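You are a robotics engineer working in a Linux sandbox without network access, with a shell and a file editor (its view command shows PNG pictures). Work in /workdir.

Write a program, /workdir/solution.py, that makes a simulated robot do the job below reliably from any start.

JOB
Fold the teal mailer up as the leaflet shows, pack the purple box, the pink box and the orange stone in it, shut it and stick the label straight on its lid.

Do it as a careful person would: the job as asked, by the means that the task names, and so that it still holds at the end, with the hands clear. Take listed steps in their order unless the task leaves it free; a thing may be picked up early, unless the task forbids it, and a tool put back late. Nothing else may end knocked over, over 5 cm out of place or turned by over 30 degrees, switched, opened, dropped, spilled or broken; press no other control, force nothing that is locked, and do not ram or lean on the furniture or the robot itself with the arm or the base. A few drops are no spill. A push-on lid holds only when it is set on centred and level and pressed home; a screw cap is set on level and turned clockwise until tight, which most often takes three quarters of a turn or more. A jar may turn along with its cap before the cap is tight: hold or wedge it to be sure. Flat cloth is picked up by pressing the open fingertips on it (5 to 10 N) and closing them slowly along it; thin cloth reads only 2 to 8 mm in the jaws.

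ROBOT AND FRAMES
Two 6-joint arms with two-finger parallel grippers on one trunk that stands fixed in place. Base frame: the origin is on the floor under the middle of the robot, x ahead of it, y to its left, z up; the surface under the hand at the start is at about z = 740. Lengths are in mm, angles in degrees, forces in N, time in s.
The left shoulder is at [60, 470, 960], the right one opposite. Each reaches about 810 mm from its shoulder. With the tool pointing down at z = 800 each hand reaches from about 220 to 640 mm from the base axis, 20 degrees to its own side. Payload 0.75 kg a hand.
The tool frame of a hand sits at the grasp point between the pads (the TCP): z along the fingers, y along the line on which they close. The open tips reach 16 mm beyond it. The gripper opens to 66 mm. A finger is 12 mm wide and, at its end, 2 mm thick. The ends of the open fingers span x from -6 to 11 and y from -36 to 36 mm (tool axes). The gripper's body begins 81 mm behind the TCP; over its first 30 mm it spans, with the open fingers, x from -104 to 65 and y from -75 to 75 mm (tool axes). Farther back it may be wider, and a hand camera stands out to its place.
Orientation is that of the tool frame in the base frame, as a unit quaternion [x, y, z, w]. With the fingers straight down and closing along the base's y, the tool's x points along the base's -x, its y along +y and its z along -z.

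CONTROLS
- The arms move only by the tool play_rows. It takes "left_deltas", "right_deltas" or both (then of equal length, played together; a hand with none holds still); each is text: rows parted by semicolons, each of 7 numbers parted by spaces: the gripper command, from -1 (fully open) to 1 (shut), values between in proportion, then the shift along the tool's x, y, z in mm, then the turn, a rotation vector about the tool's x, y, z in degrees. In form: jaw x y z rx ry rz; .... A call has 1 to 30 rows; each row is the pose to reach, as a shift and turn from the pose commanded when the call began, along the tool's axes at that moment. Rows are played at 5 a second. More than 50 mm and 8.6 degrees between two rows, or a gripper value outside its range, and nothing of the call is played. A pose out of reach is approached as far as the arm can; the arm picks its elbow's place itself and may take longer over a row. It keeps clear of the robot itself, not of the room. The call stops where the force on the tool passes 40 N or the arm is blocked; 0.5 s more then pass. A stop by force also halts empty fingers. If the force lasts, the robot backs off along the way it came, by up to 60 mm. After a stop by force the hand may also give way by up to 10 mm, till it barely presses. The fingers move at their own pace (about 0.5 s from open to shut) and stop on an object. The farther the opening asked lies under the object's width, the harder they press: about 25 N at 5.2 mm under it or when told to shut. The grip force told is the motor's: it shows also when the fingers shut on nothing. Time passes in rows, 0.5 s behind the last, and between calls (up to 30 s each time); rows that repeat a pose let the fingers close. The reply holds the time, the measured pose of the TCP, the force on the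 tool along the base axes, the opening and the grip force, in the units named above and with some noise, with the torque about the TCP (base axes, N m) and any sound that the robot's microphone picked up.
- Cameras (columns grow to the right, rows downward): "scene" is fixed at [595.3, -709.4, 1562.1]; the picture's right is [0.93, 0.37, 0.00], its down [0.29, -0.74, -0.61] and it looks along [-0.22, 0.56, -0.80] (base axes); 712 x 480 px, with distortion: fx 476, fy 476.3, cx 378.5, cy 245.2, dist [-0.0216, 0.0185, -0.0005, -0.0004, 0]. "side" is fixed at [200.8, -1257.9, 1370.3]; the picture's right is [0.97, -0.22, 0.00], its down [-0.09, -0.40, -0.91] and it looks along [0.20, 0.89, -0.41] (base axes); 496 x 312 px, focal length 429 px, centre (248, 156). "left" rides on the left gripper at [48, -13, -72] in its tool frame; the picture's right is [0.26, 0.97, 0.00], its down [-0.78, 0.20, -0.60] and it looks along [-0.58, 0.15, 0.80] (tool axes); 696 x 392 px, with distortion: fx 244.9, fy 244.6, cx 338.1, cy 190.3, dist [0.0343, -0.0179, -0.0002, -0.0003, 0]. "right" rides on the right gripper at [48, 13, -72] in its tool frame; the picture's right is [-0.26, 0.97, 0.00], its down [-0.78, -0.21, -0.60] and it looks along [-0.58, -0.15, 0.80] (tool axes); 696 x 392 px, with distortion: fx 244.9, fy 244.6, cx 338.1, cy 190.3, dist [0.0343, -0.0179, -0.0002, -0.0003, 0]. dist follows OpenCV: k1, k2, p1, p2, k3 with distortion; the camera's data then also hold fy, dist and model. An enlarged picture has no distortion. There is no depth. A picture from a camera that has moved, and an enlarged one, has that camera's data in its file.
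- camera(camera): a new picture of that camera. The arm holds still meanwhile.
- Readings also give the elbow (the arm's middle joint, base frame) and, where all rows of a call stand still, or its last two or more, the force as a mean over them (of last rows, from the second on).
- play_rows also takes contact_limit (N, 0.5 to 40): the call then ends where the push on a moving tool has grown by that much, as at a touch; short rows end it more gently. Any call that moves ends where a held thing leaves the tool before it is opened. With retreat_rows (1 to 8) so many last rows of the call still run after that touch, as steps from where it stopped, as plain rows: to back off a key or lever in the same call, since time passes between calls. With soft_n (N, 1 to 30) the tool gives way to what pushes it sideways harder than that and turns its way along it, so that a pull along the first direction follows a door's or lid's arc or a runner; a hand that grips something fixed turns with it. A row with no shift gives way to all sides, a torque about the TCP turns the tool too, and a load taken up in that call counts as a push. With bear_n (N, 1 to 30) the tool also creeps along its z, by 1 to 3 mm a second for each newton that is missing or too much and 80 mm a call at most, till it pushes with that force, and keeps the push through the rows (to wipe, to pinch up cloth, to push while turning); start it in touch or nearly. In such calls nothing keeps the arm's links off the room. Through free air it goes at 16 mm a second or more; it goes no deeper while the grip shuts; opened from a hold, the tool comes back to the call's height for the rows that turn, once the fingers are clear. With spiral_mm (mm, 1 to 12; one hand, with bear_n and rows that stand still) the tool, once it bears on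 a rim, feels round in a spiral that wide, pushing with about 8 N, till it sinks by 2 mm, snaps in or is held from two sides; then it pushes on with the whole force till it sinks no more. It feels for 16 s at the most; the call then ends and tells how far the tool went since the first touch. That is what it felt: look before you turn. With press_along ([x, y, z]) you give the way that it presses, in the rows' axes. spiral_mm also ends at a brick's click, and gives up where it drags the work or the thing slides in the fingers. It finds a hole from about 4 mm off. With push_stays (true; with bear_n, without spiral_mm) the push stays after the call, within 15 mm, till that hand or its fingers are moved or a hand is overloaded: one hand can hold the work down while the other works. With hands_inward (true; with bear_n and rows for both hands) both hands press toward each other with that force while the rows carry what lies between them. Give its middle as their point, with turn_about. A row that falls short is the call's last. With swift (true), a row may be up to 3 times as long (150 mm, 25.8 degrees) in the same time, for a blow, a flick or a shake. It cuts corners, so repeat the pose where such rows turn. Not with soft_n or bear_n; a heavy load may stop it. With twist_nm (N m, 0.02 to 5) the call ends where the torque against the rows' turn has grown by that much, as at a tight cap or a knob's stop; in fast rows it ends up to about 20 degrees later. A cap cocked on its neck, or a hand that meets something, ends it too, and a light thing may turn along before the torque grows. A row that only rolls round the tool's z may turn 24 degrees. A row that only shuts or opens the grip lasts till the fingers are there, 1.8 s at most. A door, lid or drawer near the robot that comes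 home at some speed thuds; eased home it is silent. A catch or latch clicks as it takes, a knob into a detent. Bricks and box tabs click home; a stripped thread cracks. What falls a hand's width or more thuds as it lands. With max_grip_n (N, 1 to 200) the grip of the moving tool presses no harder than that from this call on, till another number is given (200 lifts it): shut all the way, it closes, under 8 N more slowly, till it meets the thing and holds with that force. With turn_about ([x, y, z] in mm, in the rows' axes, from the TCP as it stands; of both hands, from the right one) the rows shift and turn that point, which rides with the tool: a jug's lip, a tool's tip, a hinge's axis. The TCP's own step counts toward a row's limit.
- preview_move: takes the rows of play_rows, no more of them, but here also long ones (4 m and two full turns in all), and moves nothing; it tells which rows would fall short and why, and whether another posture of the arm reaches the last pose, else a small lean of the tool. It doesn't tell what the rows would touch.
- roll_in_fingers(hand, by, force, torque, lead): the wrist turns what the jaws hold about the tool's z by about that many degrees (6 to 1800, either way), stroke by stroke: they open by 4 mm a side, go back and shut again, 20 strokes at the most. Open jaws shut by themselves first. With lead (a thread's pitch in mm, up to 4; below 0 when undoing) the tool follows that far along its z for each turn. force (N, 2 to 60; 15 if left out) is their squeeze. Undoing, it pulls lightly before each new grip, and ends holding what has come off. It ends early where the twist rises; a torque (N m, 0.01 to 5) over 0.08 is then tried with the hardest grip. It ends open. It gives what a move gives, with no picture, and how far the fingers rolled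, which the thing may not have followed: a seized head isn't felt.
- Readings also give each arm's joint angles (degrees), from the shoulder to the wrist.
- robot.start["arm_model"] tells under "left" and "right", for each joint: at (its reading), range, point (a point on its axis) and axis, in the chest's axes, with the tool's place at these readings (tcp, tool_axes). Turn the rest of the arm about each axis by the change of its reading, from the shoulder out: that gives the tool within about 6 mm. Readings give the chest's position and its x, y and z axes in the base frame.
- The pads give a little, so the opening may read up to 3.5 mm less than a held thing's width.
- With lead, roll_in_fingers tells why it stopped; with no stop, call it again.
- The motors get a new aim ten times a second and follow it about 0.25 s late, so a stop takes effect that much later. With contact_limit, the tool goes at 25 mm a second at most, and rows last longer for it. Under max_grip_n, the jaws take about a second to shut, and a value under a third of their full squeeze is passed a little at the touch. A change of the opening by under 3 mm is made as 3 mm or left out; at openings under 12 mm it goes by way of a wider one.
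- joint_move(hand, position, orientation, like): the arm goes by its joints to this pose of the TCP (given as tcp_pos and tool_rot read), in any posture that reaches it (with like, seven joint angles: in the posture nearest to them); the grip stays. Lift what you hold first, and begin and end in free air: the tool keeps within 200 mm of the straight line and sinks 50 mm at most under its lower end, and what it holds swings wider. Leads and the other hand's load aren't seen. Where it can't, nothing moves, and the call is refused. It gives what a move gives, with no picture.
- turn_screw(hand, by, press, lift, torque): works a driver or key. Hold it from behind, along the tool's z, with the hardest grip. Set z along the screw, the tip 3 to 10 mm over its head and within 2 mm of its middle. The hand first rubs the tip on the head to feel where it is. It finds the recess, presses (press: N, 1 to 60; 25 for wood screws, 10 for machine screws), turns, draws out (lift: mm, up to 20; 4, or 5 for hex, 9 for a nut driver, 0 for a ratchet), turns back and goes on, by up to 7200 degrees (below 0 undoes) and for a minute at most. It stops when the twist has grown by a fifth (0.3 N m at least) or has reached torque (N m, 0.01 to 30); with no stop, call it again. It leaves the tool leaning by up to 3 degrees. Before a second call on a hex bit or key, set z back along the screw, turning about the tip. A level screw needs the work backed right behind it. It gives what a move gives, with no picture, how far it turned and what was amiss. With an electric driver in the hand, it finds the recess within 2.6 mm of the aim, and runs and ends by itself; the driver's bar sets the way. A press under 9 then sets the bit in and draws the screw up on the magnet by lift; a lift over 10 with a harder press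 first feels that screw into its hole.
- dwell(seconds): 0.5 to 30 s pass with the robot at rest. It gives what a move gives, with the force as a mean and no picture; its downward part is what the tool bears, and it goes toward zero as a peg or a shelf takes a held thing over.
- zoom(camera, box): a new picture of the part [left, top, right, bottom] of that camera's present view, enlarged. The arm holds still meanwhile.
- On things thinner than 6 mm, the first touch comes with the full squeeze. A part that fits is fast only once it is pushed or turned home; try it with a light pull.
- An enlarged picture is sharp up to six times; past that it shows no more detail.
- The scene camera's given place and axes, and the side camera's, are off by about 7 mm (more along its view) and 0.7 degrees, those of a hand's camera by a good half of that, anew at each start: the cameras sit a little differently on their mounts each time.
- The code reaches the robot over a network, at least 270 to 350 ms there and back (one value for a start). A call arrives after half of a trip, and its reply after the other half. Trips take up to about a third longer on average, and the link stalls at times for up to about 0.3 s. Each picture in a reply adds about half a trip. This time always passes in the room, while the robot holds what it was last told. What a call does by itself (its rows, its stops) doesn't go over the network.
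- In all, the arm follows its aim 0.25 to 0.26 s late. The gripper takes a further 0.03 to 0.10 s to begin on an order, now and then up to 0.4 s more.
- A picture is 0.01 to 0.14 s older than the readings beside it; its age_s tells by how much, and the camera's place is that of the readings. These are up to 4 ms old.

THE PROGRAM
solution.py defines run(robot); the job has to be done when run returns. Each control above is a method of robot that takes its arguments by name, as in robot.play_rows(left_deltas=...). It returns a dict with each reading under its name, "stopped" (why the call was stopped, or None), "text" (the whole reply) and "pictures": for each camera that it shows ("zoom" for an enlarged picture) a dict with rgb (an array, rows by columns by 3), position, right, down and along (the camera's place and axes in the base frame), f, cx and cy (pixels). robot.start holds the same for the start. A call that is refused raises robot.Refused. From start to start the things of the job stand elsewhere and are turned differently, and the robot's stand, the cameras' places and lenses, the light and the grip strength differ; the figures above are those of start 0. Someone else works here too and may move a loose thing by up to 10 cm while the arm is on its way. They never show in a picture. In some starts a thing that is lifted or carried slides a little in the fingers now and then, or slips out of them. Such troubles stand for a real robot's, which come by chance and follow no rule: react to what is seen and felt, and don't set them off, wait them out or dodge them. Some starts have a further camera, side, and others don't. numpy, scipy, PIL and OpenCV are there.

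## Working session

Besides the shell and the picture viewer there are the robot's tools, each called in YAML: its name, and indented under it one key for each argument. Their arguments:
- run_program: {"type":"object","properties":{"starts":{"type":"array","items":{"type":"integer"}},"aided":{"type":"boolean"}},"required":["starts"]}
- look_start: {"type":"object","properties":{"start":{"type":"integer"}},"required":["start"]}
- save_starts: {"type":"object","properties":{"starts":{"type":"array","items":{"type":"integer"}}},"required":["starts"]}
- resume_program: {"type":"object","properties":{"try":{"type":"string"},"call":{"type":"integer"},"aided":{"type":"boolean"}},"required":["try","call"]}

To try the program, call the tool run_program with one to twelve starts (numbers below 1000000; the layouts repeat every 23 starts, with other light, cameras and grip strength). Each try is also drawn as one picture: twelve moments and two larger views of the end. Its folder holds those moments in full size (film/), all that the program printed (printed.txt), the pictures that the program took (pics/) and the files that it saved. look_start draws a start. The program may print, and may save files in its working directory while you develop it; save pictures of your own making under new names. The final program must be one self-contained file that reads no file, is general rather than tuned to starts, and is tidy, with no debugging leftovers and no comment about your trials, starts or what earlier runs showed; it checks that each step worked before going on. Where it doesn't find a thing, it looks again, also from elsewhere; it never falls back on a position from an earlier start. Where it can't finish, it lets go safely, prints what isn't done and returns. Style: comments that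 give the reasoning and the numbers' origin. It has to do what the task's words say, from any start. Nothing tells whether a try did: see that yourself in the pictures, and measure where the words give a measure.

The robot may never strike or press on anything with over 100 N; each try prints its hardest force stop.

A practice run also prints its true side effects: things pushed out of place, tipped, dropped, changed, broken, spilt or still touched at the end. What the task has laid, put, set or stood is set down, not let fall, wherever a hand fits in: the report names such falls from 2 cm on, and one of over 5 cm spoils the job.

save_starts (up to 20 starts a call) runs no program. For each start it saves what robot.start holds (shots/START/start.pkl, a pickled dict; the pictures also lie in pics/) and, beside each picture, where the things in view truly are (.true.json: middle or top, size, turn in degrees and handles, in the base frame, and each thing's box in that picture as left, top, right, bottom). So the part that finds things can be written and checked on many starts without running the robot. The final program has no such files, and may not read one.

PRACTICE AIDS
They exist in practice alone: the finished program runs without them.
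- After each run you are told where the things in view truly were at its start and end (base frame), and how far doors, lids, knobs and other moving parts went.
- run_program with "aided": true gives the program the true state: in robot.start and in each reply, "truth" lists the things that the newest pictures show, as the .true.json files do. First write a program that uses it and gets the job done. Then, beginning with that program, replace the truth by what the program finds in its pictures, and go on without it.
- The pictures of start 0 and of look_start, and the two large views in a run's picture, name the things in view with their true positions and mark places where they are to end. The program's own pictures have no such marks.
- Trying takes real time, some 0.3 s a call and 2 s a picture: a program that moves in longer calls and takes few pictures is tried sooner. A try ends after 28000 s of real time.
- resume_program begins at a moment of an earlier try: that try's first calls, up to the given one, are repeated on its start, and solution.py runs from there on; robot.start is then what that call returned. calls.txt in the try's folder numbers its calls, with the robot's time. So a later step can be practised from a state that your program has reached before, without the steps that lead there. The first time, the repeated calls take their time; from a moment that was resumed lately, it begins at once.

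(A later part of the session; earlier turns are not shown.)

```bash
cd /workdir; ./L 4 300
```

```text
/workdir/runs/010_start22
37  r tip [ 41.4 -70.8   5.1] lag [-3.6  4.2  5.1] F [ 6.4 -3.6 10. ] q [ 58.  31. 115.  34.  12.  27.] o 0.0
39  l tip [-146.8  -76.7   13. ] lag [ 3.2 -0.7  1. ] F [ 0.3 -0.2 -3.5] q [ 48.  25. 124.  58.  20.  -4.] o 0.0
40  l tip [-145.8  -74.2    2.2] lag [4.2 1.8 1.2] F [-1.3 -2.1  3.7] q [ 48.  27. 124.  62.  19.  -9.] o 0.0
41  l tip [-142.8  -71.3    1.5] lag [-4.8  4.7  0.5] F [-14.8  -6.2  12.1] q [ 49.  28. 122.  59.  19.  -5.] o 0.0
42 20 l tip [-139.8  -70.9   17.8] lag [-4.7  5.1 -0.2] F [-5.9 -1.6 -2.2] q [ 49.  25. 122.  52.  21.   3.] o 0.0
43 arc20 T: [356.0, -22.0, 742.0] -93.0 0 {'Lfront ear': 20}
44 40 l tip [-129.3  -70.9   35.4] lag [-2.5  5.1  3. ] F [-5.9 -0.6  0.4] q [ 50.  23. 120.  46.  22.  10.] o 0.0
45 arc40 T: [356.0, -22.0, 742.0] -93.0 0 {'Lfront ear': 45}
46 60 l tip [-111.3  -74.5   46.9] lag [2.7 1.5 3.8] F [-1.5 -1.6 -3. ] q [ 52.  23. 117.  41.  24.  17.] o 0.0
47 arc60 T: [356.0, -21.0, 742.0] -93.0 0 {'Lfront ear': 29}
49 rel60 T: [356.0, -21.0, 742.0] -93.0 0 {'Lfront ear': 29}
50 90 l tip [-90.1 -74.8  41. ] lag [-0.1  1.3 -0.5] F [-4.8 -3.  -0.1] q [ 54.  26. 113.  37.  25.  23.] o 0.0
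51 pk90 T: [358.0, -23.0, 742.0] -94.0 0 {'Lfront ear': 98}
53 rel90 T: [358.0, -23.0, 742.0] -94.0 0 {'Lfront ear': 51}
54 120 l tip [-71.3 -74.8  35.2] lag [-1.3  1.2 -0.9] F [-5.  -3.   2.7] q [ 56.  29. 109.  35.  25.  26.] o 0.0
55 pk120 T: [358.0, -23.0, 742.0] -94.0 0 {'Lfront ear': 128}
57 rel120 T: [358.0, -23.0, 742.0] -94.0 0 {'Lfront ear': 67}
58 150 l tip [-56.3 -75.3  21.9] lag [-1.   0.8  0.5] F [-4.  -1.9  1.9] q [ 57.  32. 106.  36.  24.  27.] o 0.0
59 pk150 T: [358.0, -23.0, 742.0] -94.0 0 {'Lfront ear': 155}
61 rel150 T: [358.0, -23.0, 742.0] -94.0 0 {'Lfront ear': 83}
63 later T: [358.0, -22.0, 742.0] -94.0 0 {'Lfront ear': 83}
```

View /workdir/m.png

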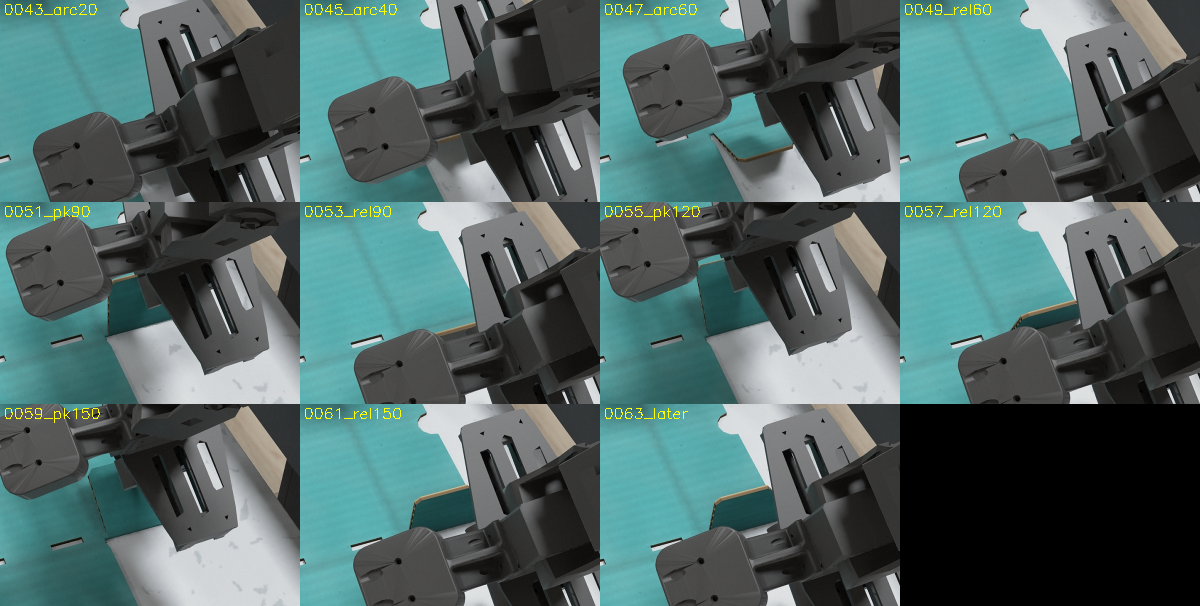

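```bash
cd /workdir && ls && cat src/a_base.py && cat src/z_dev.py && cat L
```

```text
L
build.py
dev
m.png
mont.py
pics
runs
shots
solution.py
src
start0
t1.py
t10.py
t11.py
t12.py
t13.py
t2.py
t3.py
t4.py
t5.py
t6.py
t7.py
t8.py
t9.py
x.py
import cv2
import numpy as np
from scipy.optimize import least_squares
from scipy.spatial.transform import Rotation

TABLE = 740.0
SIDES = ("left", "right")
UP = np.array([0.0, 0.0, 1.0])


class GiveUp(Exception):
    """A step could not be done, even after trying again."""


# ---------------------------------------------------------------- geometry

def vec(*v):
    return np.array(v, float)


def unit(v):
    v = np.asarray(v, float)
    return v / (np.linalg.norm(v) + 1e-12)


def cross(a, b):
    return np.array([a[1] * b[2] - a[2] * b[1], a[2] * b[0] - a[0] * b[2], a[0] * b[1] - a[1] * b[0]])


def sind(a):
    return np.sin(np.radians(a))


def cosd(a):
    return np.cos(np.radians(a))


def wrap(a, period=360.0):
    return (a + period / 2) % period - period / 2


def turned(v):
    """Rotation matrix of a rotation vector in degrees."""
    return cv2.Rodrigues(np.radians(np.asarray(v, float)))[0]


def turn_of(R):
    """Rotation vector, in degrees, of a rotation matrix."""
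    return Rotation.from_matrix(R).as_rotvec(degrees=True)


def about_z(a):
    return turned([0, 0, a])


def nearest_rotation(M):
    u, _, v = np.linalg.svd(M)
    return u @ v


def tool_axes(z, y):
    """Tool orientation with the fingers along z that close as nearly along y as they can."""
    z = unit(z)
    y = unit(np.asarray(y, float) - z * np.dot(y, z))
    return np.column_stack([cross(y, z), y, z])


def jaw_for(opening):
    return float(np.clip(1 - opening / 33.0, -1, 1))


# ---------------------------------------------------------------- arms

TIP = vec(2.3, 0, 16)            # the middle of the fingertips' ends in the tool frame
JOINTS = [0, 1, 3, 4, 5, 6]      # of the seven angles that are read, the third is a dummy

# What lies between the motors' readings and the true hand, and how large it may be (one sigma):
# joint zeros, play taken up by the load, play taken up by the last motion, the arm's foot
# (shift, turn), and the camera's seat on the hand (shift, turn).
ZERO, LOAD_PLAY, MOVE_PLAY, FOOT, SEAT = slice(0, 6), slice(6, 12), slice(12, 18), slice(18, 24), slice(24, 30)
ERROR_SIGMA = vec(1.5, 1.5, 1.5, 2.5, 3, 3, 0.01, 0.01, 0.01, 0.4, 0.4, 0.4, 0.3, 0.1, 0.1, 0.2, 0.2, 0.2,
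                  10, 10, 10, 0.3, 0.3, 0.5, 4, 4, 4, 0.4, 0.4, 0.4)


class Arm:
    """One arm's kinematics, its calibration, and what was last commanded and read."""

    def __init__(self, side, start):
        self.side = side
        self.sign = 1 if side == "left" else -1
        model = start["arm_model"][side]
        chest = np.array(start["chest position"], float)
        self.home = np.array(model["at"], float)[JOINTS]
        self.points = np.array(model["point"], float)[JOINTS] + chest
        self.axes = np.array([unit(a) for a in np.array(model["axis"], float)[JOINTS]])
        self.limits = np.array(model["range"], float)[JOINTS] + [3, -3]
        self.home_tcp = np.array(model["tcp"], float) + chest
        self.home_axes = nearest_rotation(np.array(model["tool_axes"], float).T)
        self.error = np.zeros(30)
        self.way = np.zeros(6)                   # the direction in which each joint last moved
        # Dry friction: a joint trails its command by this much, moving down and moving up.
        self.trail = np.array([[-0.3, -1.0, -0.6, -0.5, -0.5, -0.4], [0.3, 0.65, 0.65, 0.5, 0.5, 0.4]])
        self.q = self.home.copy()
        self.take(start)
        self.command = (self.tcp, self.tcp_axes)
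        self.q_command = self.q.copy()
        self.q_aim = self.q.copy()
        self.jaw = jaw_for(self.opening)
        self.lens = vec(48.2, -12.8 * self.sign, -72.3)      # the hand camera in the tool frame
        self.lens_axes = nearest_rotation(np.array([[0.2564, -0.7758, -0.5765], [0.9665, 0.2058, 0.153], [0, -0.5965, 0.8026]]))
        if side == "right":
            self.lens_axes = np.diag([1, -1, 1]) @ self.lens_axes @ np.diag([-1, 1, 1])

    def chain(self, q):
        """TCP, tool axes, and each joint's point and axis."""
        R, t = np.eye(3), np.zeros(3)
        points, axes = np.empty((6, 3)), np.empty((6, 3))
        for i in range(6):
            points[i], axes[i] = R @ self.points[i] + t, R @ self.axes[i]
            R = R @ turned(self.axes[i] * (q[i] - self.home[i]))
            t = points[i] - R @ self.points[i]
        return R @ self.home_tcp + t, R @ self.home_axes, points, axes

    def load_signs(self, q):
        """Which way the hand's weight pushes each joint (a soft sign of its torque)."""
        tcp, R, points, axes = self.chain(q)
        centre = tcp - 110 * R[:, 2] - 10 * R[:, 0]
        return np.tanh((np.cross(centre - points, -UP) * axes).sum(1) / 12)

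    def true_pose(self, q, error=None, way=None, load=None):
        e = self.error if error is None else error
        way = self.way if way is None else way
        load = self.load_signs(q) if load is None else load
        tcp, R = self.chain(q + e[ZERO] + e[LOAD_PLAY] * load - e[MOVE_PLAY] * way)[:2]
        foot = turned(e[FOOT][3:])
        return self.points[0] + foot @ (tcp - self.points[0]) + e[FOOT][:3], foot @ R

    def solve(self, tcp, R, q):
        """Joint angles near q at which the readings would give this pose, and the miss in mm."""
        q = np.array(q, float)
        for _ in range(40):
            t, Q, points, axes = self.chain(q)
            miss = np.r_[tcp - t, 200 * cv2.Rodrigues(R @ Q.T)[0].ravel()]
            if np.abs(miss).max() < 0.05:
                break
            J = np.vstack([np.cross(axes, t - points).T, 200 * axes.T])
            step = np.degrees(np.linalg.solve(J.T @ J + 20 * np.eye(6), J.T @ miss))
            before, q = q, np.clip(q + step * min(1, 20 / np.abs(step).max()), *self.limits.T)
            if np.abs(q - before).max() < 0.002:
                break
        return q, float(np.linalg.norm(miss))

    def solve_true(self, tcp, R, q):
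        """Readings near q at which the hand truly has this pose."""
        e = self.error
        foot = turned(e[FOOT][3:])
        tcp = self.points[0] + foot.T @ (tcp - e[FOOT][:3] - self.points[0])
        q, miss = self.solve(tcp, foot.T @ R, q + e[ZERO])
        return q - e[ZERO] - e[LOAD_PLAY] * self.load_signs(q), miss

    def take(self, reply):
        side = self.side
        self.tcp = np.array(reply[side + "_tcp_pos"], float)
        self.tcp_axes = Rotation.from_quat(reply[side + "_tool_rot"]).as_matrix()
        self.force = np.array(reply[side + "_ft_force"], float)
        self.opening = float(reply[side + "_opening"])
        # The pose is read more finely than the joint angles are.
        q = self.solve(self.tcp, self.tcp_axes, np.array(reply[side + "_joint angles"], float)[JOINTS])[0]
        self.way = np.clip(self.way + (q - self.q) / 0.3 * (np.abs(q - self.q) > 0.06), -1, 1)
        self.q = q

    def camera_pose(self, q, error=None, way=None, load=None):
        seat = (self.error if error is None else error)[SEAT]
        tcp, R = self.true_pose(q, error, way, load)
        return tcp + R @ (self.lens + seat[:3]), R @ turned(seat[3:]) @ self.lens_axes

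    def tip(self):
        """Where the point between the fingertips truly is, and the tool's axes."""
        tcp, R = self.true_pose(self.q)
        return tcp + R @ TIP, R

    def aim(self):
        """Where the fingertips were last sent."""
        tcp, R = self.true_pose(self.q_aim, way=np.zeros(6))
        return tcp + R @ TIP, R

    def posture(self, tip, R, q=None):
        return self.solve_true(tip - R @ TIP, R, self.q if q is None else q)


class Rig:
    """The robot, moved in true fingertip poses."""

    def __init__(self, robot):
        self.robot = robot
        self.arms = {side: Arm(side, robot.start) for side in SIDES}
        self.reply = robot.start

    def call(self, name, **arguments):
        self.reply = getattr(self.robot, name)(**arguments)
        if "left_tcp_pos" in self.reply:
            for arm in self.arms.values():
                arm.take(self.reply)
        return self.reply

    def joint_path(self, arm, stations, step, turn):
        """Joint angles and jaw, row by row, through stations (tip, axes[, jaw]) on straight lines."""
        (tip, R), q, jaw, rows = arm.aim(), arm.q_aim, arm.jaw, []
        for station in stations:
            goal, Q = np.asarray(station[0], float), station[1]
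            jaw = station[2] if len(station) > 2 else jaw
            swing = turn_of(R.T @ Q)
            n = max(1, int(np.ceil(max(np.linalg.norm(goal - tip) / step, np.linalg.norm(swing) / turn) - 0.01)))
            for f in np.arange(1, n + 1) / n:
                q, miss = arm.posture(tip + (goal - tip) * f, R @ turned(swing * f), q)
                if miss > 6:
                    raise GiveUp(f"the {arm.side} hand cannot reach {np.round(goal)}")
                rows.append((q, jaw))
            tip, R = goal, Q
        return rows

    def move(self, left=None, right=None, step=30.0, turn=6.0, settle=0, **options):
        """Lead the fingertips through stations. Returns False where the robot stopped short."""
        paths = {side: self.joint_path(self.arms[side], stations, step, turn)
                 for side, stations in zip(SIDES, (left, right)) if stations}
        done = self.play(paths, **options)
        for _ in range(settle if done else 0):
            off = {side: [path[-1]] for side, path in paths.items() if self.lag(side) > 1.2}
            if not off:
                break
            done = self.play(off, from_reading=True)
        return done

    def lag(self, side):
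        arm = self.arms[side]
        return float(np.linalg.norm(arm.tip()[0] - arm.aim()[0]))

    def play(self, paths, from_reading=False, free=True, **options):
        """Play joint paths, leading each joint by what its friction will cost."""
        count = max(len(path) for path in paths.values())
        commands, ways = {}, {}
        for side, path in paths.items():
            arm = self.arms[side]
            path = path + [path[-1]] * (count - len(path))
            last = arm.q - arm.error[MOVE_PLAY] * arm.way if from_reading else arm.q_aim
            lead, way, run = arm.q_command - last, np.zeros(6), np.zeros(6)
            commands[side] = []
            for q, jaw in path:
                change = q - last
                moving = np.abs(change) > 0.06
                run = np.where(moving, np.where(np.sign(change) == way, run, 0) + np.abs(change), run)
                way = np.where(moving, np.sign(change), way)
                last = np.where(moving, q, last)
                lead = np.where(moving, np.where(way > 0, arm.trail[1], arm.trail[0]) + arm.error[MOVE_PLAY] * way, lead)
                commands[side].append((q, last + lead, jaw))
            ways[side] = way * (run > 1.5)
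        rows = self.within_limits(commands)
        for first in range(0, len(next(iter(rows.values()))), 30):
            if not self.send({side: r[first:first + 30] for side, r in rows.items()}, options):
                return False
        for side, way in ways.items() if free else ():
            arm = self.arms[side]
            for j in np.flatnonzero(way):
                k = int(way[j] > 0)
                arm.trail[k, j] += 0.25 * np.clip(arm.q_command[j] - arm.q[j] - arm.trail[k, j], -0.3, 0.3)
        return True

    def within_limits(self, commands):
        """Rows as (aim, command, jaw, TCP, axes), split where a step would pass 50 mm or 8.6 degrees."""
        rows = {side: [] for side in commands}
        before = {side: (self.arms[side].q_aim, self.arms[side].q_command) + self.arms[side].command for side in commands}
        for k in range(len(next(iter(commands.values())))):
            parts = 1
            for side in commands:
                tcp, R = self.arms[side].chain(commands[side][k][1])[:2]
                parts = max(parts, np.linalg.norm(tcp - before[side][2]) / 44,
                            np.linalg.norm(turn_of(before[side][3].T @ R)) / 7.6)
            parts = int(np.ceil(parts))
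            for side in commands:
                aim, command, jaw = commands[side][k]
                old_aim, old, old_tcp, old_R = before[side]
                tcp, R = self.arms[side].chain(command)[:2]
                for f in np.arange(1, parts + 1) / parts:
                    rows[side].append((old_aim + f * (aim - old_aim), old + f * (command - old), jaw,
                                       old_tcp + f * (tcp - old_tcp), old_R @ turned(f * turn_of(old_R.T @ R))))
                before[side] = (aim, command, tcp, R)
        return rows

    def send(self, rows, options):
        texts = {}
        for side, part in rows.items():
            tcp, R = self.arms[side].command
            texts[side + "_deltas"] = "; ".join(
                " ".join(f"{v:.3f}" for v in np.r_[jaw, R.T @ (p - tcp), turn_of(R.T @ Q)]) for _, _, jaw, p, Q in part)
        reply = self.call("play_rows", **texts, **options)
        short = bool(reply["stopped"]) or "out of reach" in reply["text"]
        for side, part in rows.items():
            arm = self.arms[side]
            arm.q_aim, arm.q_command, arm.jaw = part[-1][:3]
            arm.command = part[-1][3:]
            if short:
                # The robot has set its command back to about where the tool is.
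                arm.command, arm.q_command, arm.q_aim = (arm.tcp, arm.tcp_axes), arm.q.copy(), arm.q.copy()
        return not short

# ---------------------------------------------------------------- development only
import pickle, os, time, traceback
np.set_printoptions(precision=1, suppress=True, linewidth=220)
LOG = open('log.txt', 'a', buffering=1)
def log(*a): print(*a, file=LOG)
_call = Rig.call
def _counted(self, name, **k):
    r = _call(self, name, **k)
    self.n = getattr(self, 'n', 0) + 1
    if r.get('stopped') or 'out of reach' in r['text'] or 'microphone' in r['text'] or 'sound' in r['text']:
        log('  !', self.n, [l for l in r['text'].split('\n') if not l.startswith(('left_', 'right_', 'chest', 't:')) and 'allow a turn' not in l])
    if 'truth' in r:
        self.truth = getattr(self, 'truth', {})
        for t in r['truth']: self.truth[t['name'].replace('teal mailer ', '')] = dict(t, n=self.n)
    return r
Rig.call = _counted
def save(job, name):
    d = {k: v for k, v in job.__dict__.items() if k not in ('robot', 'reply', 'arms', 'mailer')}
    d['arms'] = {s: a.__dict__ for s, a in job.arms.items()}; d['mailer'] = job.mailer and job.mailer.__dict__
    pickle.dump(d, open(f'ck_{name}.pkl', 'wb')); log('CHECKPOINT', name, 'call', job.n)
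def restore(cls, robot, path):
    d = pickle.load(open('/workdir/runs/' + path, 'rb')); job = cls.__new__(cls); job.__dict__.update(d); job.robot = robot; job.reply = robot.start
    job.arms = {}
    for s, a in d['arms'].items():
        job.arms[s] = Arm.__new__(Arm); job.arms[s].__dict__.update(a)
    if d['mailer']: job.mailer = Mailer(0, 0, 0); job.mailer.__dict__.update(d['mailer'])
    return job
def angles(job, tag=''):
    T = job.truth; m = T.get('teal mailer')
    log(job.n, tag, 'T:', m['centre'], m['yaw'], m['tilt'], {k.replace('left ', 'L').replace('right ', 'R').replace(' wall', ''): round(t['now']) for k, t in T.items() if 'now' in t and t['n'] == job.n and abs(t['now']) > 1})
def snap(job, tag='', side=None, centre=None, size=200):
    if side: v = job.look(side)
    else:
        if not hasattr(job, 'scene0'): w = job.look('scene'); job.scene0 = (w.p, w.R, w.f, w.centre)
        p, R, f, c = job.scene0; q = ((job.mailer.at(0, 20, 40) if centre is None else centre) - p) @ R; u = q[:2] / q[2] * f + c; h = size * f[0] / q[2]
        v = job.look('scene', [max(0, u[0] - h), max(0, u[1] - h * .7), min(712, u[0] + h), min(480, u[1] + h * .7)])
    os.makedirs('s', exist_ok=True); cv2.imwrite(f's/{job.n:04d}_{tag}.png', v.rgb[..., ::-1])
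    if hasattr(job, 'truth'): angles(job, tag)
    return v
def state(job, side, tag=''):
    a = job.arms[side]; t, R = a.tip()
    log(job.n, tag, side[0], 'tip', job.mailer.local(t), 'lag', job.mailer.axes.T @ (t - a.aim()[0]), 'F', job.mailer.axes.T @ a.force, 'q', a.q.round(), 'o', a.opening)
def H(J, z, y): return J.mailer.axes @ tool_axes(z, y)
def F(J, p, R, which=0, o=0): return (J.mailer.at(*p) - which * o / 2 * R[:, 1], R, jaw_for(o))
#!/bin/bash
# last run: log + montage of snaps
d=$(ls -d /workdir/runs/* | tail -1); echo $d; cat $d/log.txt | cut -c1-${W:-330}; tail -5 $d/printed.txt
ls $d/s/*.png >/dev/null 2>&1 && python3 /workdir/mont.py ${1:-4} ${2:-400} $d/s/*.png
```

```bash
cd /workdir && cat src/b_see.py && cat src/c_cal.py && sed -n '/^def run/,$p' runs/008_start22/solution.py
```

```text
# ---------------------------------------------------------------- pictures

class View:
    """A picture with its camera. p and R (right, down, along) are the best known true pose."""

    def __init__(self, picture):
        self.rgb = np.asarray(picture["rgb"])[..., :3]
        self.p = np.array(picture["position"], float)
        self.R = nearest_rotation(np.column_stack([picture["right"], picture["down"], picture["along"]]).astype(float))
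        self.f = vec(picture["f"], picture.get("fy", picture["f"]))
        self.centre = vec(picture["cx"], picture["cy"]) - 0.5
        self.dist = np.array(picture.get("dist", np.zeros(5)), float)
        smooth = cv2.GaussianBlur(self.rgb.astype(np.float32), (0, 0), 0.6)
        red, green, blue = smooth[..., 0], smooth[..., 1], smooth[..., 2]
        # The card has half as much red as green and blue, under any of the lights; greys give 0.
        self.teal = (0.7 * green + 0.3 * blue - red) / (green + red + 30)
        self.bright = smooth.max(2)
        self.red = red

    def project(self, points, p=None, R=None):
        local = (points - (self.p if p is None else p)) @ (self.R if R is None else R)
        depth = np.maximum(local[..., 2], 1e-3)
        x, y = local[..., 0] / depth, local[..., 1] / depth
        k1, k2, p1, p2, k3 = self.dist
        r = np.minimum(x * x + y * y, 3.2)       # beyond the picture's corners the polynomial folds back
        gain = 1 + r * (k1 + r * (k2 + r * k3))
        return np.stack([x * gain + 2 * p1 * x * y + p2 * (r + 2 * x * x),
                         y * gain + p1 * (r + 2 * y * y) + 2 * p2 * x * y], -1) * self.f + self.centre

    def rays(self, pixels):
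        K = np.array([[self.f[0], 0, self.centre[0]], [0, self.f[1], self.centre[1]], [0, 0, 1]])
        flat = cv2.undistortPoints(np.asarray(pixels, float).reshape(-1, 1, 2), K, self.dist)[:, 0]
        return np.c_[flat, np.ones(len(flat))] @ self.R.T

    def on_plane(self, pixels, z):
        rays = self.rays(pixels)
        return self.p + rays * ((z - self.p[2]) / np.minimum(rays[:, 2:], -1e-3))


def sample(image, pixels):
    """Bilinear lookup; NaN outside the picture."""
    pixels = np.clip(pixels, -1e4, 1e4).astype(np.float32)
    shape = pixels.shape[:-1]
    if pixels.size == 0:
        return np.zeros(shape + image.shape[2:], np.float32)
    grid = pixels if pixels.ndim == 3 else pixels.reshape(-1, 1, 2)
    found = cv2.remap(image.astype(np.float32, copy=False), grid, None, cv2.INTER_LINEAR, borderValue=(np.nan,) * 4)
    return found.reshape(shape + image.shape[2:])


# ---------------------------------------------------------------- the mailer

# The blank in its own frame: origin in the middle of the floor panel, X to the right along the
# box, Y towards the lid. Measured on rectified pictures of the flat card, which is 3 mm thick.
CARD = 3.0
HALF_X, HALF_Y, WALL = 93.3, 52.6, 58.0


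def mirrored(half):
    return half + [(-x, y) for x, y in half[::-1] if x]


def panels():
    """name: (parent, a point on its crease, the way from the crease into the panel, outline)."""
    made = {
        "floor": (None, (0, 0), (0, 1), mirrored([(HALF_X, -HALF_Y), (HALF_X, HALF_Y)])),
        "front": ("floor", (0, -HALF_Y), (0, -1), mirrored([(0, -100), (7, -103), (10, -110), (91, -110), (91, -HALF_Y)])),
        "back": ("floor", (0, HALF_Y), (0, 1), mirrored([(91, HALF_Y), (91, 111.5)])),
        "lid": ("back", (0, 110.7), (0, 1), mirrored([(83, 111.5), (83, 213)])),
        "flap": ("lid", (0, 211.7), (0, 1), mirrored([(78, 213), (78, 240), (76, 250), (71, 257.5), (63, 262.5), (54, 264)])),
    }
    ear = [(91, 55), (135, 55), (139.5, 59), (139.5, 93), (114, 108), (91, 108.5)]
    for s, tag in ((-1, "L"), (1, "R")):
        for name, parent, crease, outline in (
                ("front ear", "front", 90.0, [(x, -y) for x, y in ear]),
                ("back ear", "back", 90.0, ear),
                ("wing", "lid", 82.0, [(83, 113), (100, 118.5), (110, 126.5), (120, 139), (132, 157), (132, 189), (83, 205)]),
                ("outer", "floor", HALF_X, [(HALF_X, -54), (152.5, -54), (152.5, 54), (HALF_X, 54)]),
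                ("top", "outer " + tag, 151.3, [(152.5, -50), (158.2, -49.7), (158.2, 49.7), (152.5, 50)]),
                ("inner", "top " + tag, 158.2, [(158.2, -49.7), (215.2, -46.7), (215.2, 46.7), (158.2, 49.7)])):
            made[f"{name} {tag}"] = (parent, (s * crease, 0), (s, 0), [(s * x, y) for x, y in outline])
    return {name: (parent, vec(*at, 0), vec(*way, 0), np.array(outline, float))
            for name, (parent, at, way, outline) in made.items()}


PANELS = panels()


def rim_samples():
    """Points every 4 mm round each panel: panel name, point, outward normal, and whether the edge is cut."""
    found = {}
    for name, (_, _, _, outline) in PANELS.items():
        turn = np.sign(cv2.contourArea(outline.astype(np.float32), True))
        points, normals = [], []
        for a, b in zip(outline, np.roll(outline, -1, 0)):
            length = np.linalg.norm(b - a)
            if length >= 7:
                along = (b - a) / length
                for t in np.linspace(2.5, length - 2.5, max(1, int(length / 4))):
                    points.append(np.r_[a + along * t, 0])
                    normals.append(vec(along[1], -along[0], 0) * turn)
        found[name] = np.array(points), np.array(normals)
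    return found


RIMS = rim_samples()


class Mailer:
    """Where the mailer lies and how far each crease is folded."""

    def __init__(self, x, y, yaw, angles=None):
        self.x, self.y, self.yaw = x, y, yaw
        self.angles = dict(angles or {name: 0.0 for name in PANELS if name != "floor"})

    def copy(self, **changes):
        made = Mailer(self.x, self.y, self.yaw, self.angles)
        made.__dict__.update(changes)
        return made

    def folded(self, angles):
        return Mailer(self.x, self.y, self.yaw, {**self.angles, **angles})

    @property
    def axes(self):
        return about_z(self.yaw)

    def at(self, x, y, z):
        """A point of the box's frame (z above the table) in the robot's frame."""
        return self.axes @ vec(x, y, z) + vec(self.x, self.y, TABLE)

    def local(self, point):
        return (np.asarray(point, float) - vec(self.x, self.y, TABLE)) @ self.axes

    def frames(self):
        """For each panel the rotation and shift that take the flat blank's mid-plane to its place."""
        frames = {"floor": (self.axes, vec(self.x, self.y, TABLE + CARD / 2))}
        for name, (parent, crease, way, _) in PANELS.items():
            if parent:
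                R, t = frames[parent]
                fold = turned(cross(way, UP) * self.angles[name])
                frames[name] = (R @ fold, t + R @ (crease - fold @ crease))
        return frames

    def on(self, name, x, y, z=0.0):
        """Where the blank's point (x, y) on this panel is, z off its mid-plane towards the inner face."""
        R, t = self.frames()[name]
        return R @ vec(x, y, z) + t


def inside(outline, points):
    """Which of the 2D points lie in the polygon."""
    a, b = outline, np.roll(outline, -1, 0)
    x, y = points[:, :1], points[:, 1:2]
    straddles = (a[:, 1] > y) != (b[:, 1] > y)
    with np.errstate(divide="ignore", invalid="ignore"):
        beyond = x < a[:, 0] + (y - a[:, 1]) * (b[:, 0] - a[:, 0]) / (b[:, 1] - a[:, 1])
    return (straddles & beyond).sum(1) % 2 == 1


def card_along(frames, eye, points):
    """How far along the ray from the eye through each point (1 = the point) the first panel lies."""
    first = np.full(len(points), np.inf)
    for name, (R, t) in frames.items():
        origin, rays = (eye - t) @ R, (points - eye) @ R
        outline = PANELS[name][3]
        for face in (-CARD / 2, CARD / 2):
            with np.errstate(divide="ignore", invalid="ignore"):
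                reach = (face - origin[2]) / rays[:, 2]
            hits = origin[:2] + rays[:, :2] * reach[:, None]
            near = np.flatnonzero((reach > 0) & (reach < first) & (hits > outline.min(0)).all(1) & (hits < outline.max(0)).all(1))
            near = near[inside(outline, hits[near])]
            first[near] = reach[near]
    return first


def outline_points(mailer, view, p, R):
    """The points of the card's faces that lie on its outline in this view.

    Returns their panel's name, their place on the blank, their pixels and the outline's normal there."""
    frames = mailer.frames()
    names, spots, points, normals, tangents = [], [], [], [], []
    for name, (Q, t) in frames.items():
        rim, out = RIMS[name]
        rim = rim + UP * CARD / 2 * np.sign((p - t) @ Q[:, 2])
        names += [name] * len(rim)
        spots.append(rim)
        points.append(rim @ Q.T + t)
        normals.append(out @ Q.T)
        tangents.append(np.cross(out, UP) @ Q.T)
    names, spots, points, normals, tangents = np.array(names), *map(np.vstack, (spots, points, normals, tangents))
    pixels = view.project(points, p, R)
    height, width = view.teal.shape
    keep = ((points - p) @ R[:, 2] > 25) & (pixels > 4).all(1) & (pixels < (width - 5, height - 5)).all(1)
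    names, spots, points, normals, tangents, pixels = (a[keep] for a in (names, spots, points, normals, tangents, pixels))
    sight = points - p
    sight /= np.linalg.norm(sight, axis=1)[:, None]
    side = np.cross(tangents, sight)
    side /= np.linalg.norm(side, axis=1)[:, None] + 1e-9
    facing = (side * normals).sum(1)
    side *= np.sign(facing)[:, None]
    keep = (np.abs(facing) > 0.15) & np.isinf(card_along(frames, p, points + 4 * side))
    along = view.project(points + 0.5 * tangents, p, R) - pixels
    across = np.c_[along[:, 1], -along[:, 0]] / (np.linalg.norm(along, axis=1)[:, None] + 1e-9)
    across *= np.sign((across * (view.project(points + 0.5 * side, p, R) - pixels)).sum(1))[:, None]
    return names[keep], spots[keep], pixels[keep], across[keep]


def teal_edges(view, pixels, across, reach):
    """Along each normal the nearest strong step from teal to something that is not the (black) robot."""
    steps = np.arange(-reach - 4, reach + 4.1, 0.5)
    line = pixels[:, None] + across[:, None] * steps[None, :, None]
    teal, red = sample(view.teal, line), sample(view.red, line)
    drop = np.nan_to_num(teal[:, 6:-10] - teal[:, 10:-6])
    clean = (teal[:, 2:-14] > 0.13) & (teal[:, 14:-2] < 0.08) & (red[:, 16:] > 62)
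    rank = np.where(clean, drop * (1 - 0.4 * np.abs(steps[8:-8]) / reach), 0)
    best, rows = rank.argmax(1), np.arange(len(pixels))
    window = np.clip(best[:, None] + np.arange(-3, 4), 0, drop.shape[1] - 1)
    weight = np.maximum(drop[rows[:, None], window], 0) ** 2 + 1e-9
    offset = (weight * steps[8:-8][window]).sum(1) / weight.sum(1)
    return pixels + across * offset[:, None], rank[rows, best] > 0.05


def fit_mailer(mailer, views, loose, camera_sigma, reaches=(24, 14, 8, 5, 3, 3)):
    """Fit the mailer's outline to the views.

    loose maps "x", "y", "yaw" and crease names to how far each may be off (one sigma); each camera may be
    off by camera_sigma (mm, degrees). Returns the fitted mailer, the cameras' poses, and details of the fit."""
    keys = list(loose)
    sigma = np.r_[[loose[k] for k in keys], np.tile(np.repeat(camera_sigma, 3), len(views))]
    x = np.zeros(len(sigma))

    def state(x):
        made = mailer.copy()
        for key, change in zip(keys, x):
            if key in made.angles:
                made.angles[key] += change
            else:
                setattr(made, key, getattr(made, key) + change)
        shifts = x[len(keys):].reshape(-1, 6)
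        return made, [(v.p + d[:3], turned(d[3:]) @ v.R) for v, d in zip(views, shifts)]

    def misses(x, matches):
        made, poses = state(x)
        frames = made.frames()
        out = []
        for view, pose, (groups, spots, target, across) in zip(views, poses, matches):
            points = np.empty_like(spots)
            for name, rows in groups.items():
                points[rows] = spots[rows] @ frames[name][0].T + frames[name][1]
            out.append(((view.project(points, *pose) - target) * across).sum(1))
        return np.concatenate(out)

    for reach in reaches:
        made, poses = state(x)
        matches, expected = [], 0
        for view, pose in zip(views, poses):
            names, spots, pixels, across = outline_points(made, view, *pose)
            target, seen = teal_edges(view, pixels, across, reach)
            expected += int((sample(view.red, pixels + 3 * across) > 62).sum() + (sample(view.teal, pixels + 3 * across) > 0.13).sum())
            groups = {name: np.flatnonzero(names[seen] == name) for name in set(names[seen])}
            matches.append((groups, spots[seen], target[seen], across[seen]))
        scale = max(0.7, reach / 5)
        for _ in range(2):
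            miss = misses(x, matches)
            J = np.column_stack([(misses(x + d, matches) - miss) / 0.02 for d in 0.02 * np.eye(len(x))])
            # Neighbouring points err alike, so a point counts as much as a pixel error of twice the scale.
            weight = 1 / (1 + (miss / scale) ** 2) / (2 * scale) ** 2
            information = (J.T * weight) @ J
            x = x - np.linalg.solve(information + np.diag(sigma ** -2.0), (J.T * weight) @ miss + x / sigma ** 2)
    good = int((np.abs(misses(x, matches)) < 1.5).sum())
    spread = np.sqrt(np.diag(np.linalg.inv(information + np.diag(sigma ** -2.0))))
    return (*state(x), dict(good=good, share=good / max(expected, 1), information=information, spread=dict(zip(keys, spread))))


# ---------------------------------------------------------------- finding the blank, calibrating the arms

def plan_view(view, image, z, cell, x_range=(100, 900), y_range=(-800, 700)):
    """An image laid out on a level plane: rows run along x, columns along y."""
    x, y = np.meshgrid(np.arange(*x_range, cell), np.arange(*y_range, cell), indexing="ij")
    points = np.stack([x, y, np.full(x.shape, z)], -1).astype(float)
    ahead = (points - view.p) @ view.R[:, 2] > 0.45 * np.linalg.norm(points - view.p, axis=-1)
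    return sample(image, np.where(ahead[..., None], view.project(points), -99)), points


def find_blank(views):
    """Search every place and turn for the flat blank. Returns it and the share of it that was matched."""
    cell, half = 5, 60
    evidence = 0
    for view in views:
        teal, points = plan_view(view, view.teal, TABLE + CARD, cell)
        red = plan_view(view, view.red, TABLE + CARD, cell)[0]
        evidence = evidence + np.where(teal > 0.13, 1.0, np.where(red > 75, -1.0, 0.0))
    evidence = np.clip(evidence, -1, 1).astype(np.float32)
    best = (-np.inf, None)
    for yaw in range(0, 360, 4):
        shape = np.zeros((2 * half + 1,) * 2, np.uint8)
        for _, _, _, outline in PANELS.values():
            cv2.fillPoly(shape, [np.round((outline @ about_z(yaw)[:2, :2].T)[:, ::-1] / cell + half).astype(np.int32)], 1)
        template = 2.0 * shape - cv2.dilate(shape, np.ones((9, 9), np.uint8))
        score = cv2.filter2D(evidence, -1, template.astype(np.float32), borderType=cv2.BORDER_CONSTANT)
        at = np.unravel_index(score.argmax(), score.shape)
        if score[at] / shape.sum() > best[0]:
            best = (score[at] / shape.sum(), Mailer(*points[at][:2], wrap(yaw)))
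    return best[1], best[0]


def finger_wire(opening):
    """Points on the outline of the last 25 mm of both fingers, as the hand camera sees them, and points just past them."""
    edges = (((12.4, 12.8, -9), (7.2, 2.2, 16), 7), ((7.2, 0, 16), (-2.5, 0, 16), 3), ((-2.5, 0, 16), (-11.1, 2.3, -9), 7))
    points, beyond = [], []
    for s in (-1, 1):
        for a, b, count in edges:
            a, b = (vec(v[0], s * (v[1] + opening / 2), v[2]) for v in (a, b))
            for f in np.linspace(0.15, 0.85, count) if count > 3 else (0.35, 0.55, 0.75):
                points.append(a + (b - a) * f)
                beyond.append(points[-1] + 0.3 * s * unit(b - a))
    return np.array(points), np.array(beyond)


def camera_seat(arm, views):
    """How far the hand camera sits from its nominal place, from the open fingers' outline in its pictures."""
    view = views[0]
    image = np.mean([v.bright for v in views], 0)       # the fingers stay, the background averages out
    points, beyond = finger_wire(66)

    def pixels(shift):
        return view.project(points - shift, arm.lens, arm.lens_axes)

    along = view.project(beyond, arm.lens, arm.lens_axes) - pixels(0)
    out = np.c_[-along[:, 1], along[:, 0]] / np.linalg.norm(along, axis=1)[:, None]
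    grid = np.stack(np.meshgrid(*[np.arange(-13.0, 14)] * 3), -1).reshape(-1, 1, 3)
    tone = np.log(image + 15)
    contrast = np.clip(sample(tone, pixels(grid) + 2 * out) - sample(tone, pixels(grid) - 2 * out), -0.5, 0.7)
    shift = grid[np.argmax(contrast.mean(1) - 2e-4 * (grid[:, 0] ** 2).sum(1)), 0]
    steps = np.arange(-4, 4.1, 0.25)
    for _ in range(3):
        line = sample(image, pixels(shift)[:, None] + out[:, None] * steps[None, :, None])
        rise = np.maximum(line[:, 8:] - line[:, :-8], 0) ** 4 + 1e-6
        target = pixels(shift) + out * ((rise * steps[4:-4]).sum(1) / rise.sum(1))[:, None]
        shift = least_squares(lambda d: np.r_[((pixels(d) - target) * out).sum(1), 0.05 * d], shift, loss="soft_l1", f_scale=0.4).x
    return shift


class Sighting:
    """A hand camera's pose relative to the mailer, with the arm's readings at that moment."""

    def __init__(self, arm, mailer, pose, information):
        self.side, self.q, self.way, self.load = arm.side, arm.q.copy(), arm.way.copy(), arm.load_signs(arm.q)
        self.p, self.R = mailer.local(pose[0]), mailer.axes.T @ pose[1]
        into = np.kron(np.eye(2), mailer.axes)
        # What the error model leaves unexplained is about 0.7 mm and 0.15 degrees.
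        covariance = np.linalg.inv(into.T @ information @ into + 1e-4 * np.eye(6)) + np.diag([0.5] * 3 + [0.02] * 3)
        self.whiten = np.linalg.cholesky(np.linalg.inv(covariance)).T


def calibrate(arms, mailer, sightings, seats):
    """Fit both arms' errors and the mailer's place to the sightings. Returns the mailer and each sighting's misfit."""
    sigma = {side: ERROR_SIGMA.copy() for side in SIDES}
    prior = {side: np.zeros(30) for side in SIDES}
    for side, seat in seats.items():
        prior[side][SEAT][:3], sigma[side][SEAT][:3] = seat, 0.4

    def misses(side, error, place):
        placed = Mailer(*place)
        out = [(error - prior[side]) / sigma[side]]
        for s in sightings:
            if s.side == side:
                p, R = arms[side].camera_pose(s.q, error, s.way, s.load)
                out.append(s.whiten @ np.r_[placed.local(p) - s.p, np.degrees(cv2.Rodrigues(placed.axes.T @ R @ s.R.T)[0].ravel())])
        return np.concatenate(out)

    x = np.r_[arms["left"].error, arms["right"].error, mailer.x, mailer.y, mailer.yaw]
    for _ in range(4):
        normal, gradient, misfit = np.eye(63) * 1e-4, np.zeros(63), []
        for k, side in enumerate(SIDES):
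            columns = np.r_[30 * k:30 * k + 30, 60:63]
            own = x[columns]
            miss = misses(side, own[:30], own[30:])
            J = np.column_stack([(misses(side, (own + d)[:30], (own + d)[30:]) - miss) / 0.01 for d in 0.01 * np.eye(33)])
            size = np.sqrt((miss[30:].reshape(-1, 6) ** 2).mean(1))
            weight = np.r_[np.ones(30), np.repeat(1 / np.maximum(size / 1.5, 1), 6)]
            normal[np.ix_(columns, columns)] += (J.T * weight) @ J
            gradient[columns] += (J.T * weight) @ miss
            misfit += list(size)
        x = x - np.linalg.solve(normal, gradient)
    arms["left"].error, arms["right"].error = x[:30], x[30:60]
    return mailer.copy(x=x[60], y=x[61], yaw=x[62]), np.array(misfit)


class Eyes(Rig):
    """The robot with its cameras."""

    def __init__(self, robot):
        super().__init__(robot)
        self.fixed = {}          # the fixed cameras' corrected poses
        self.mailer = None

    def look(self, camera, box=None):
        if box is None:
            view = View(self.call("camera", camera=camera)["pictures"][camera])
        else:
            view = View(self.call("zoom", camera=camera, box=[int(v) for v in box])["pictures"]["zoom"])
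        if camera in SIDES:
            view.p, view.R = self.arms[camera].camera_pose(self.arms[camera].q)
        elif camera in self.fixed:
            view.p, view.R = self.fixed[camera]
        return view

    def rest(self, side):
        """The hand's station beside the work, high and out of the cameras' way."""
        return vec(300, 400 * self.arms[side].sign, 1000), tool_axes(-UP, vec(0, 1, 0)), -1

    def sight(self, side, sightings):
        """Take a hand picture of the flat blank and note where it was taken from."""
        arm, view = self.arms[side], self.look(side)
        wide = sum(s.side == side for s in sightings) < 3
        tries = [self.mailer] + ([find_blank([view])[0]] if wide else [])
        fits = [(fit_mailer(m, [view], {}, (12, 4), (40, 28, 20, 14, 8, 5, 3, 3) if wide else (20, 14, 8, 5, 3, 3)), m) for m in tries]
        (_, poses, fit), placed = max(fits, key=lambda f: f[0][2]["good"])
        if fit["good"] >= 60 and fit["share"] > 0.6:
            sightings.append(Sighting(arm, placed, poses[0], fit["information"]))
        return view, fit
def run(robot):
    J=Eyes(robot)
    J.move(left=[J.rest('left')],right=[J.rest('right')],step=40,turn=7)
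    v=J.look('scene'); J.mailer,sc=find_blank([v]); log(J.mailer.x,J.mailer.y,J.mailer.yaw,sc)
    S=[]; seats={}
    for side in SIDES:
        a=J.arms[side]; s=a.sign; views=[]
        c=J.mailer.at(0,20,0); out=unit(np.r_[(c-a.points[0])[:2],0]); lat=cross(UP,out)*s
        # back from centre, height, lean out, lean across, roll
        for back,h,lo,la,roll in [(90,230,5,0,0),(60,150,15,-20,40),(60,110,35,-25,0),(20,110,35,25,10),(50,120,10,30,-50),(40,100,25,0,-100),(-10,100,15,-30,90),(-20,90,30,10,150),(100,90,0,0,50)]:
            z=unit(-UP+out*np.tan(np.radians(lo))+lat*np.tan(np.radians(la)))
            R=tool_axes(z,cross(UP,out))@turned([0,0,s*roll])
            try: J.move(**{side:[(c-out*back+UP*h,R)]},step=40,turn=7)
            except GiveUp as e: log(e); continue
            t=time.time(); v,fit=J.sight(side,S); views.append(v)
            if len(views)==3: seats[side]=camera_seat(a,views)
            if len(views)<=3: J.mailer,mis=calibrate(J.arms,J.mailer,S,seats)
            log(side,fit['good'],round(fit['share'],2),a.q.round(),a.tip()[0]-a.aim()[0],round(time.time()-t,1))
        seats[side]=camera_seat(a,views)
        J.mailer,mis=calibrate(J.arms,J.mailer,S,seats)
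        log(side,mis,a.error.round(2).tolist(),a.trail.round(2).tolist())
        J.move(**{side:[(c-out*100+UP*200,R),J.rest(side)]},step=40,turn=7)
    log(J.mailer.x,J.mailer.y,J.mailer.yaw)
    snap(J,'cal'); save(J,'cal')
```

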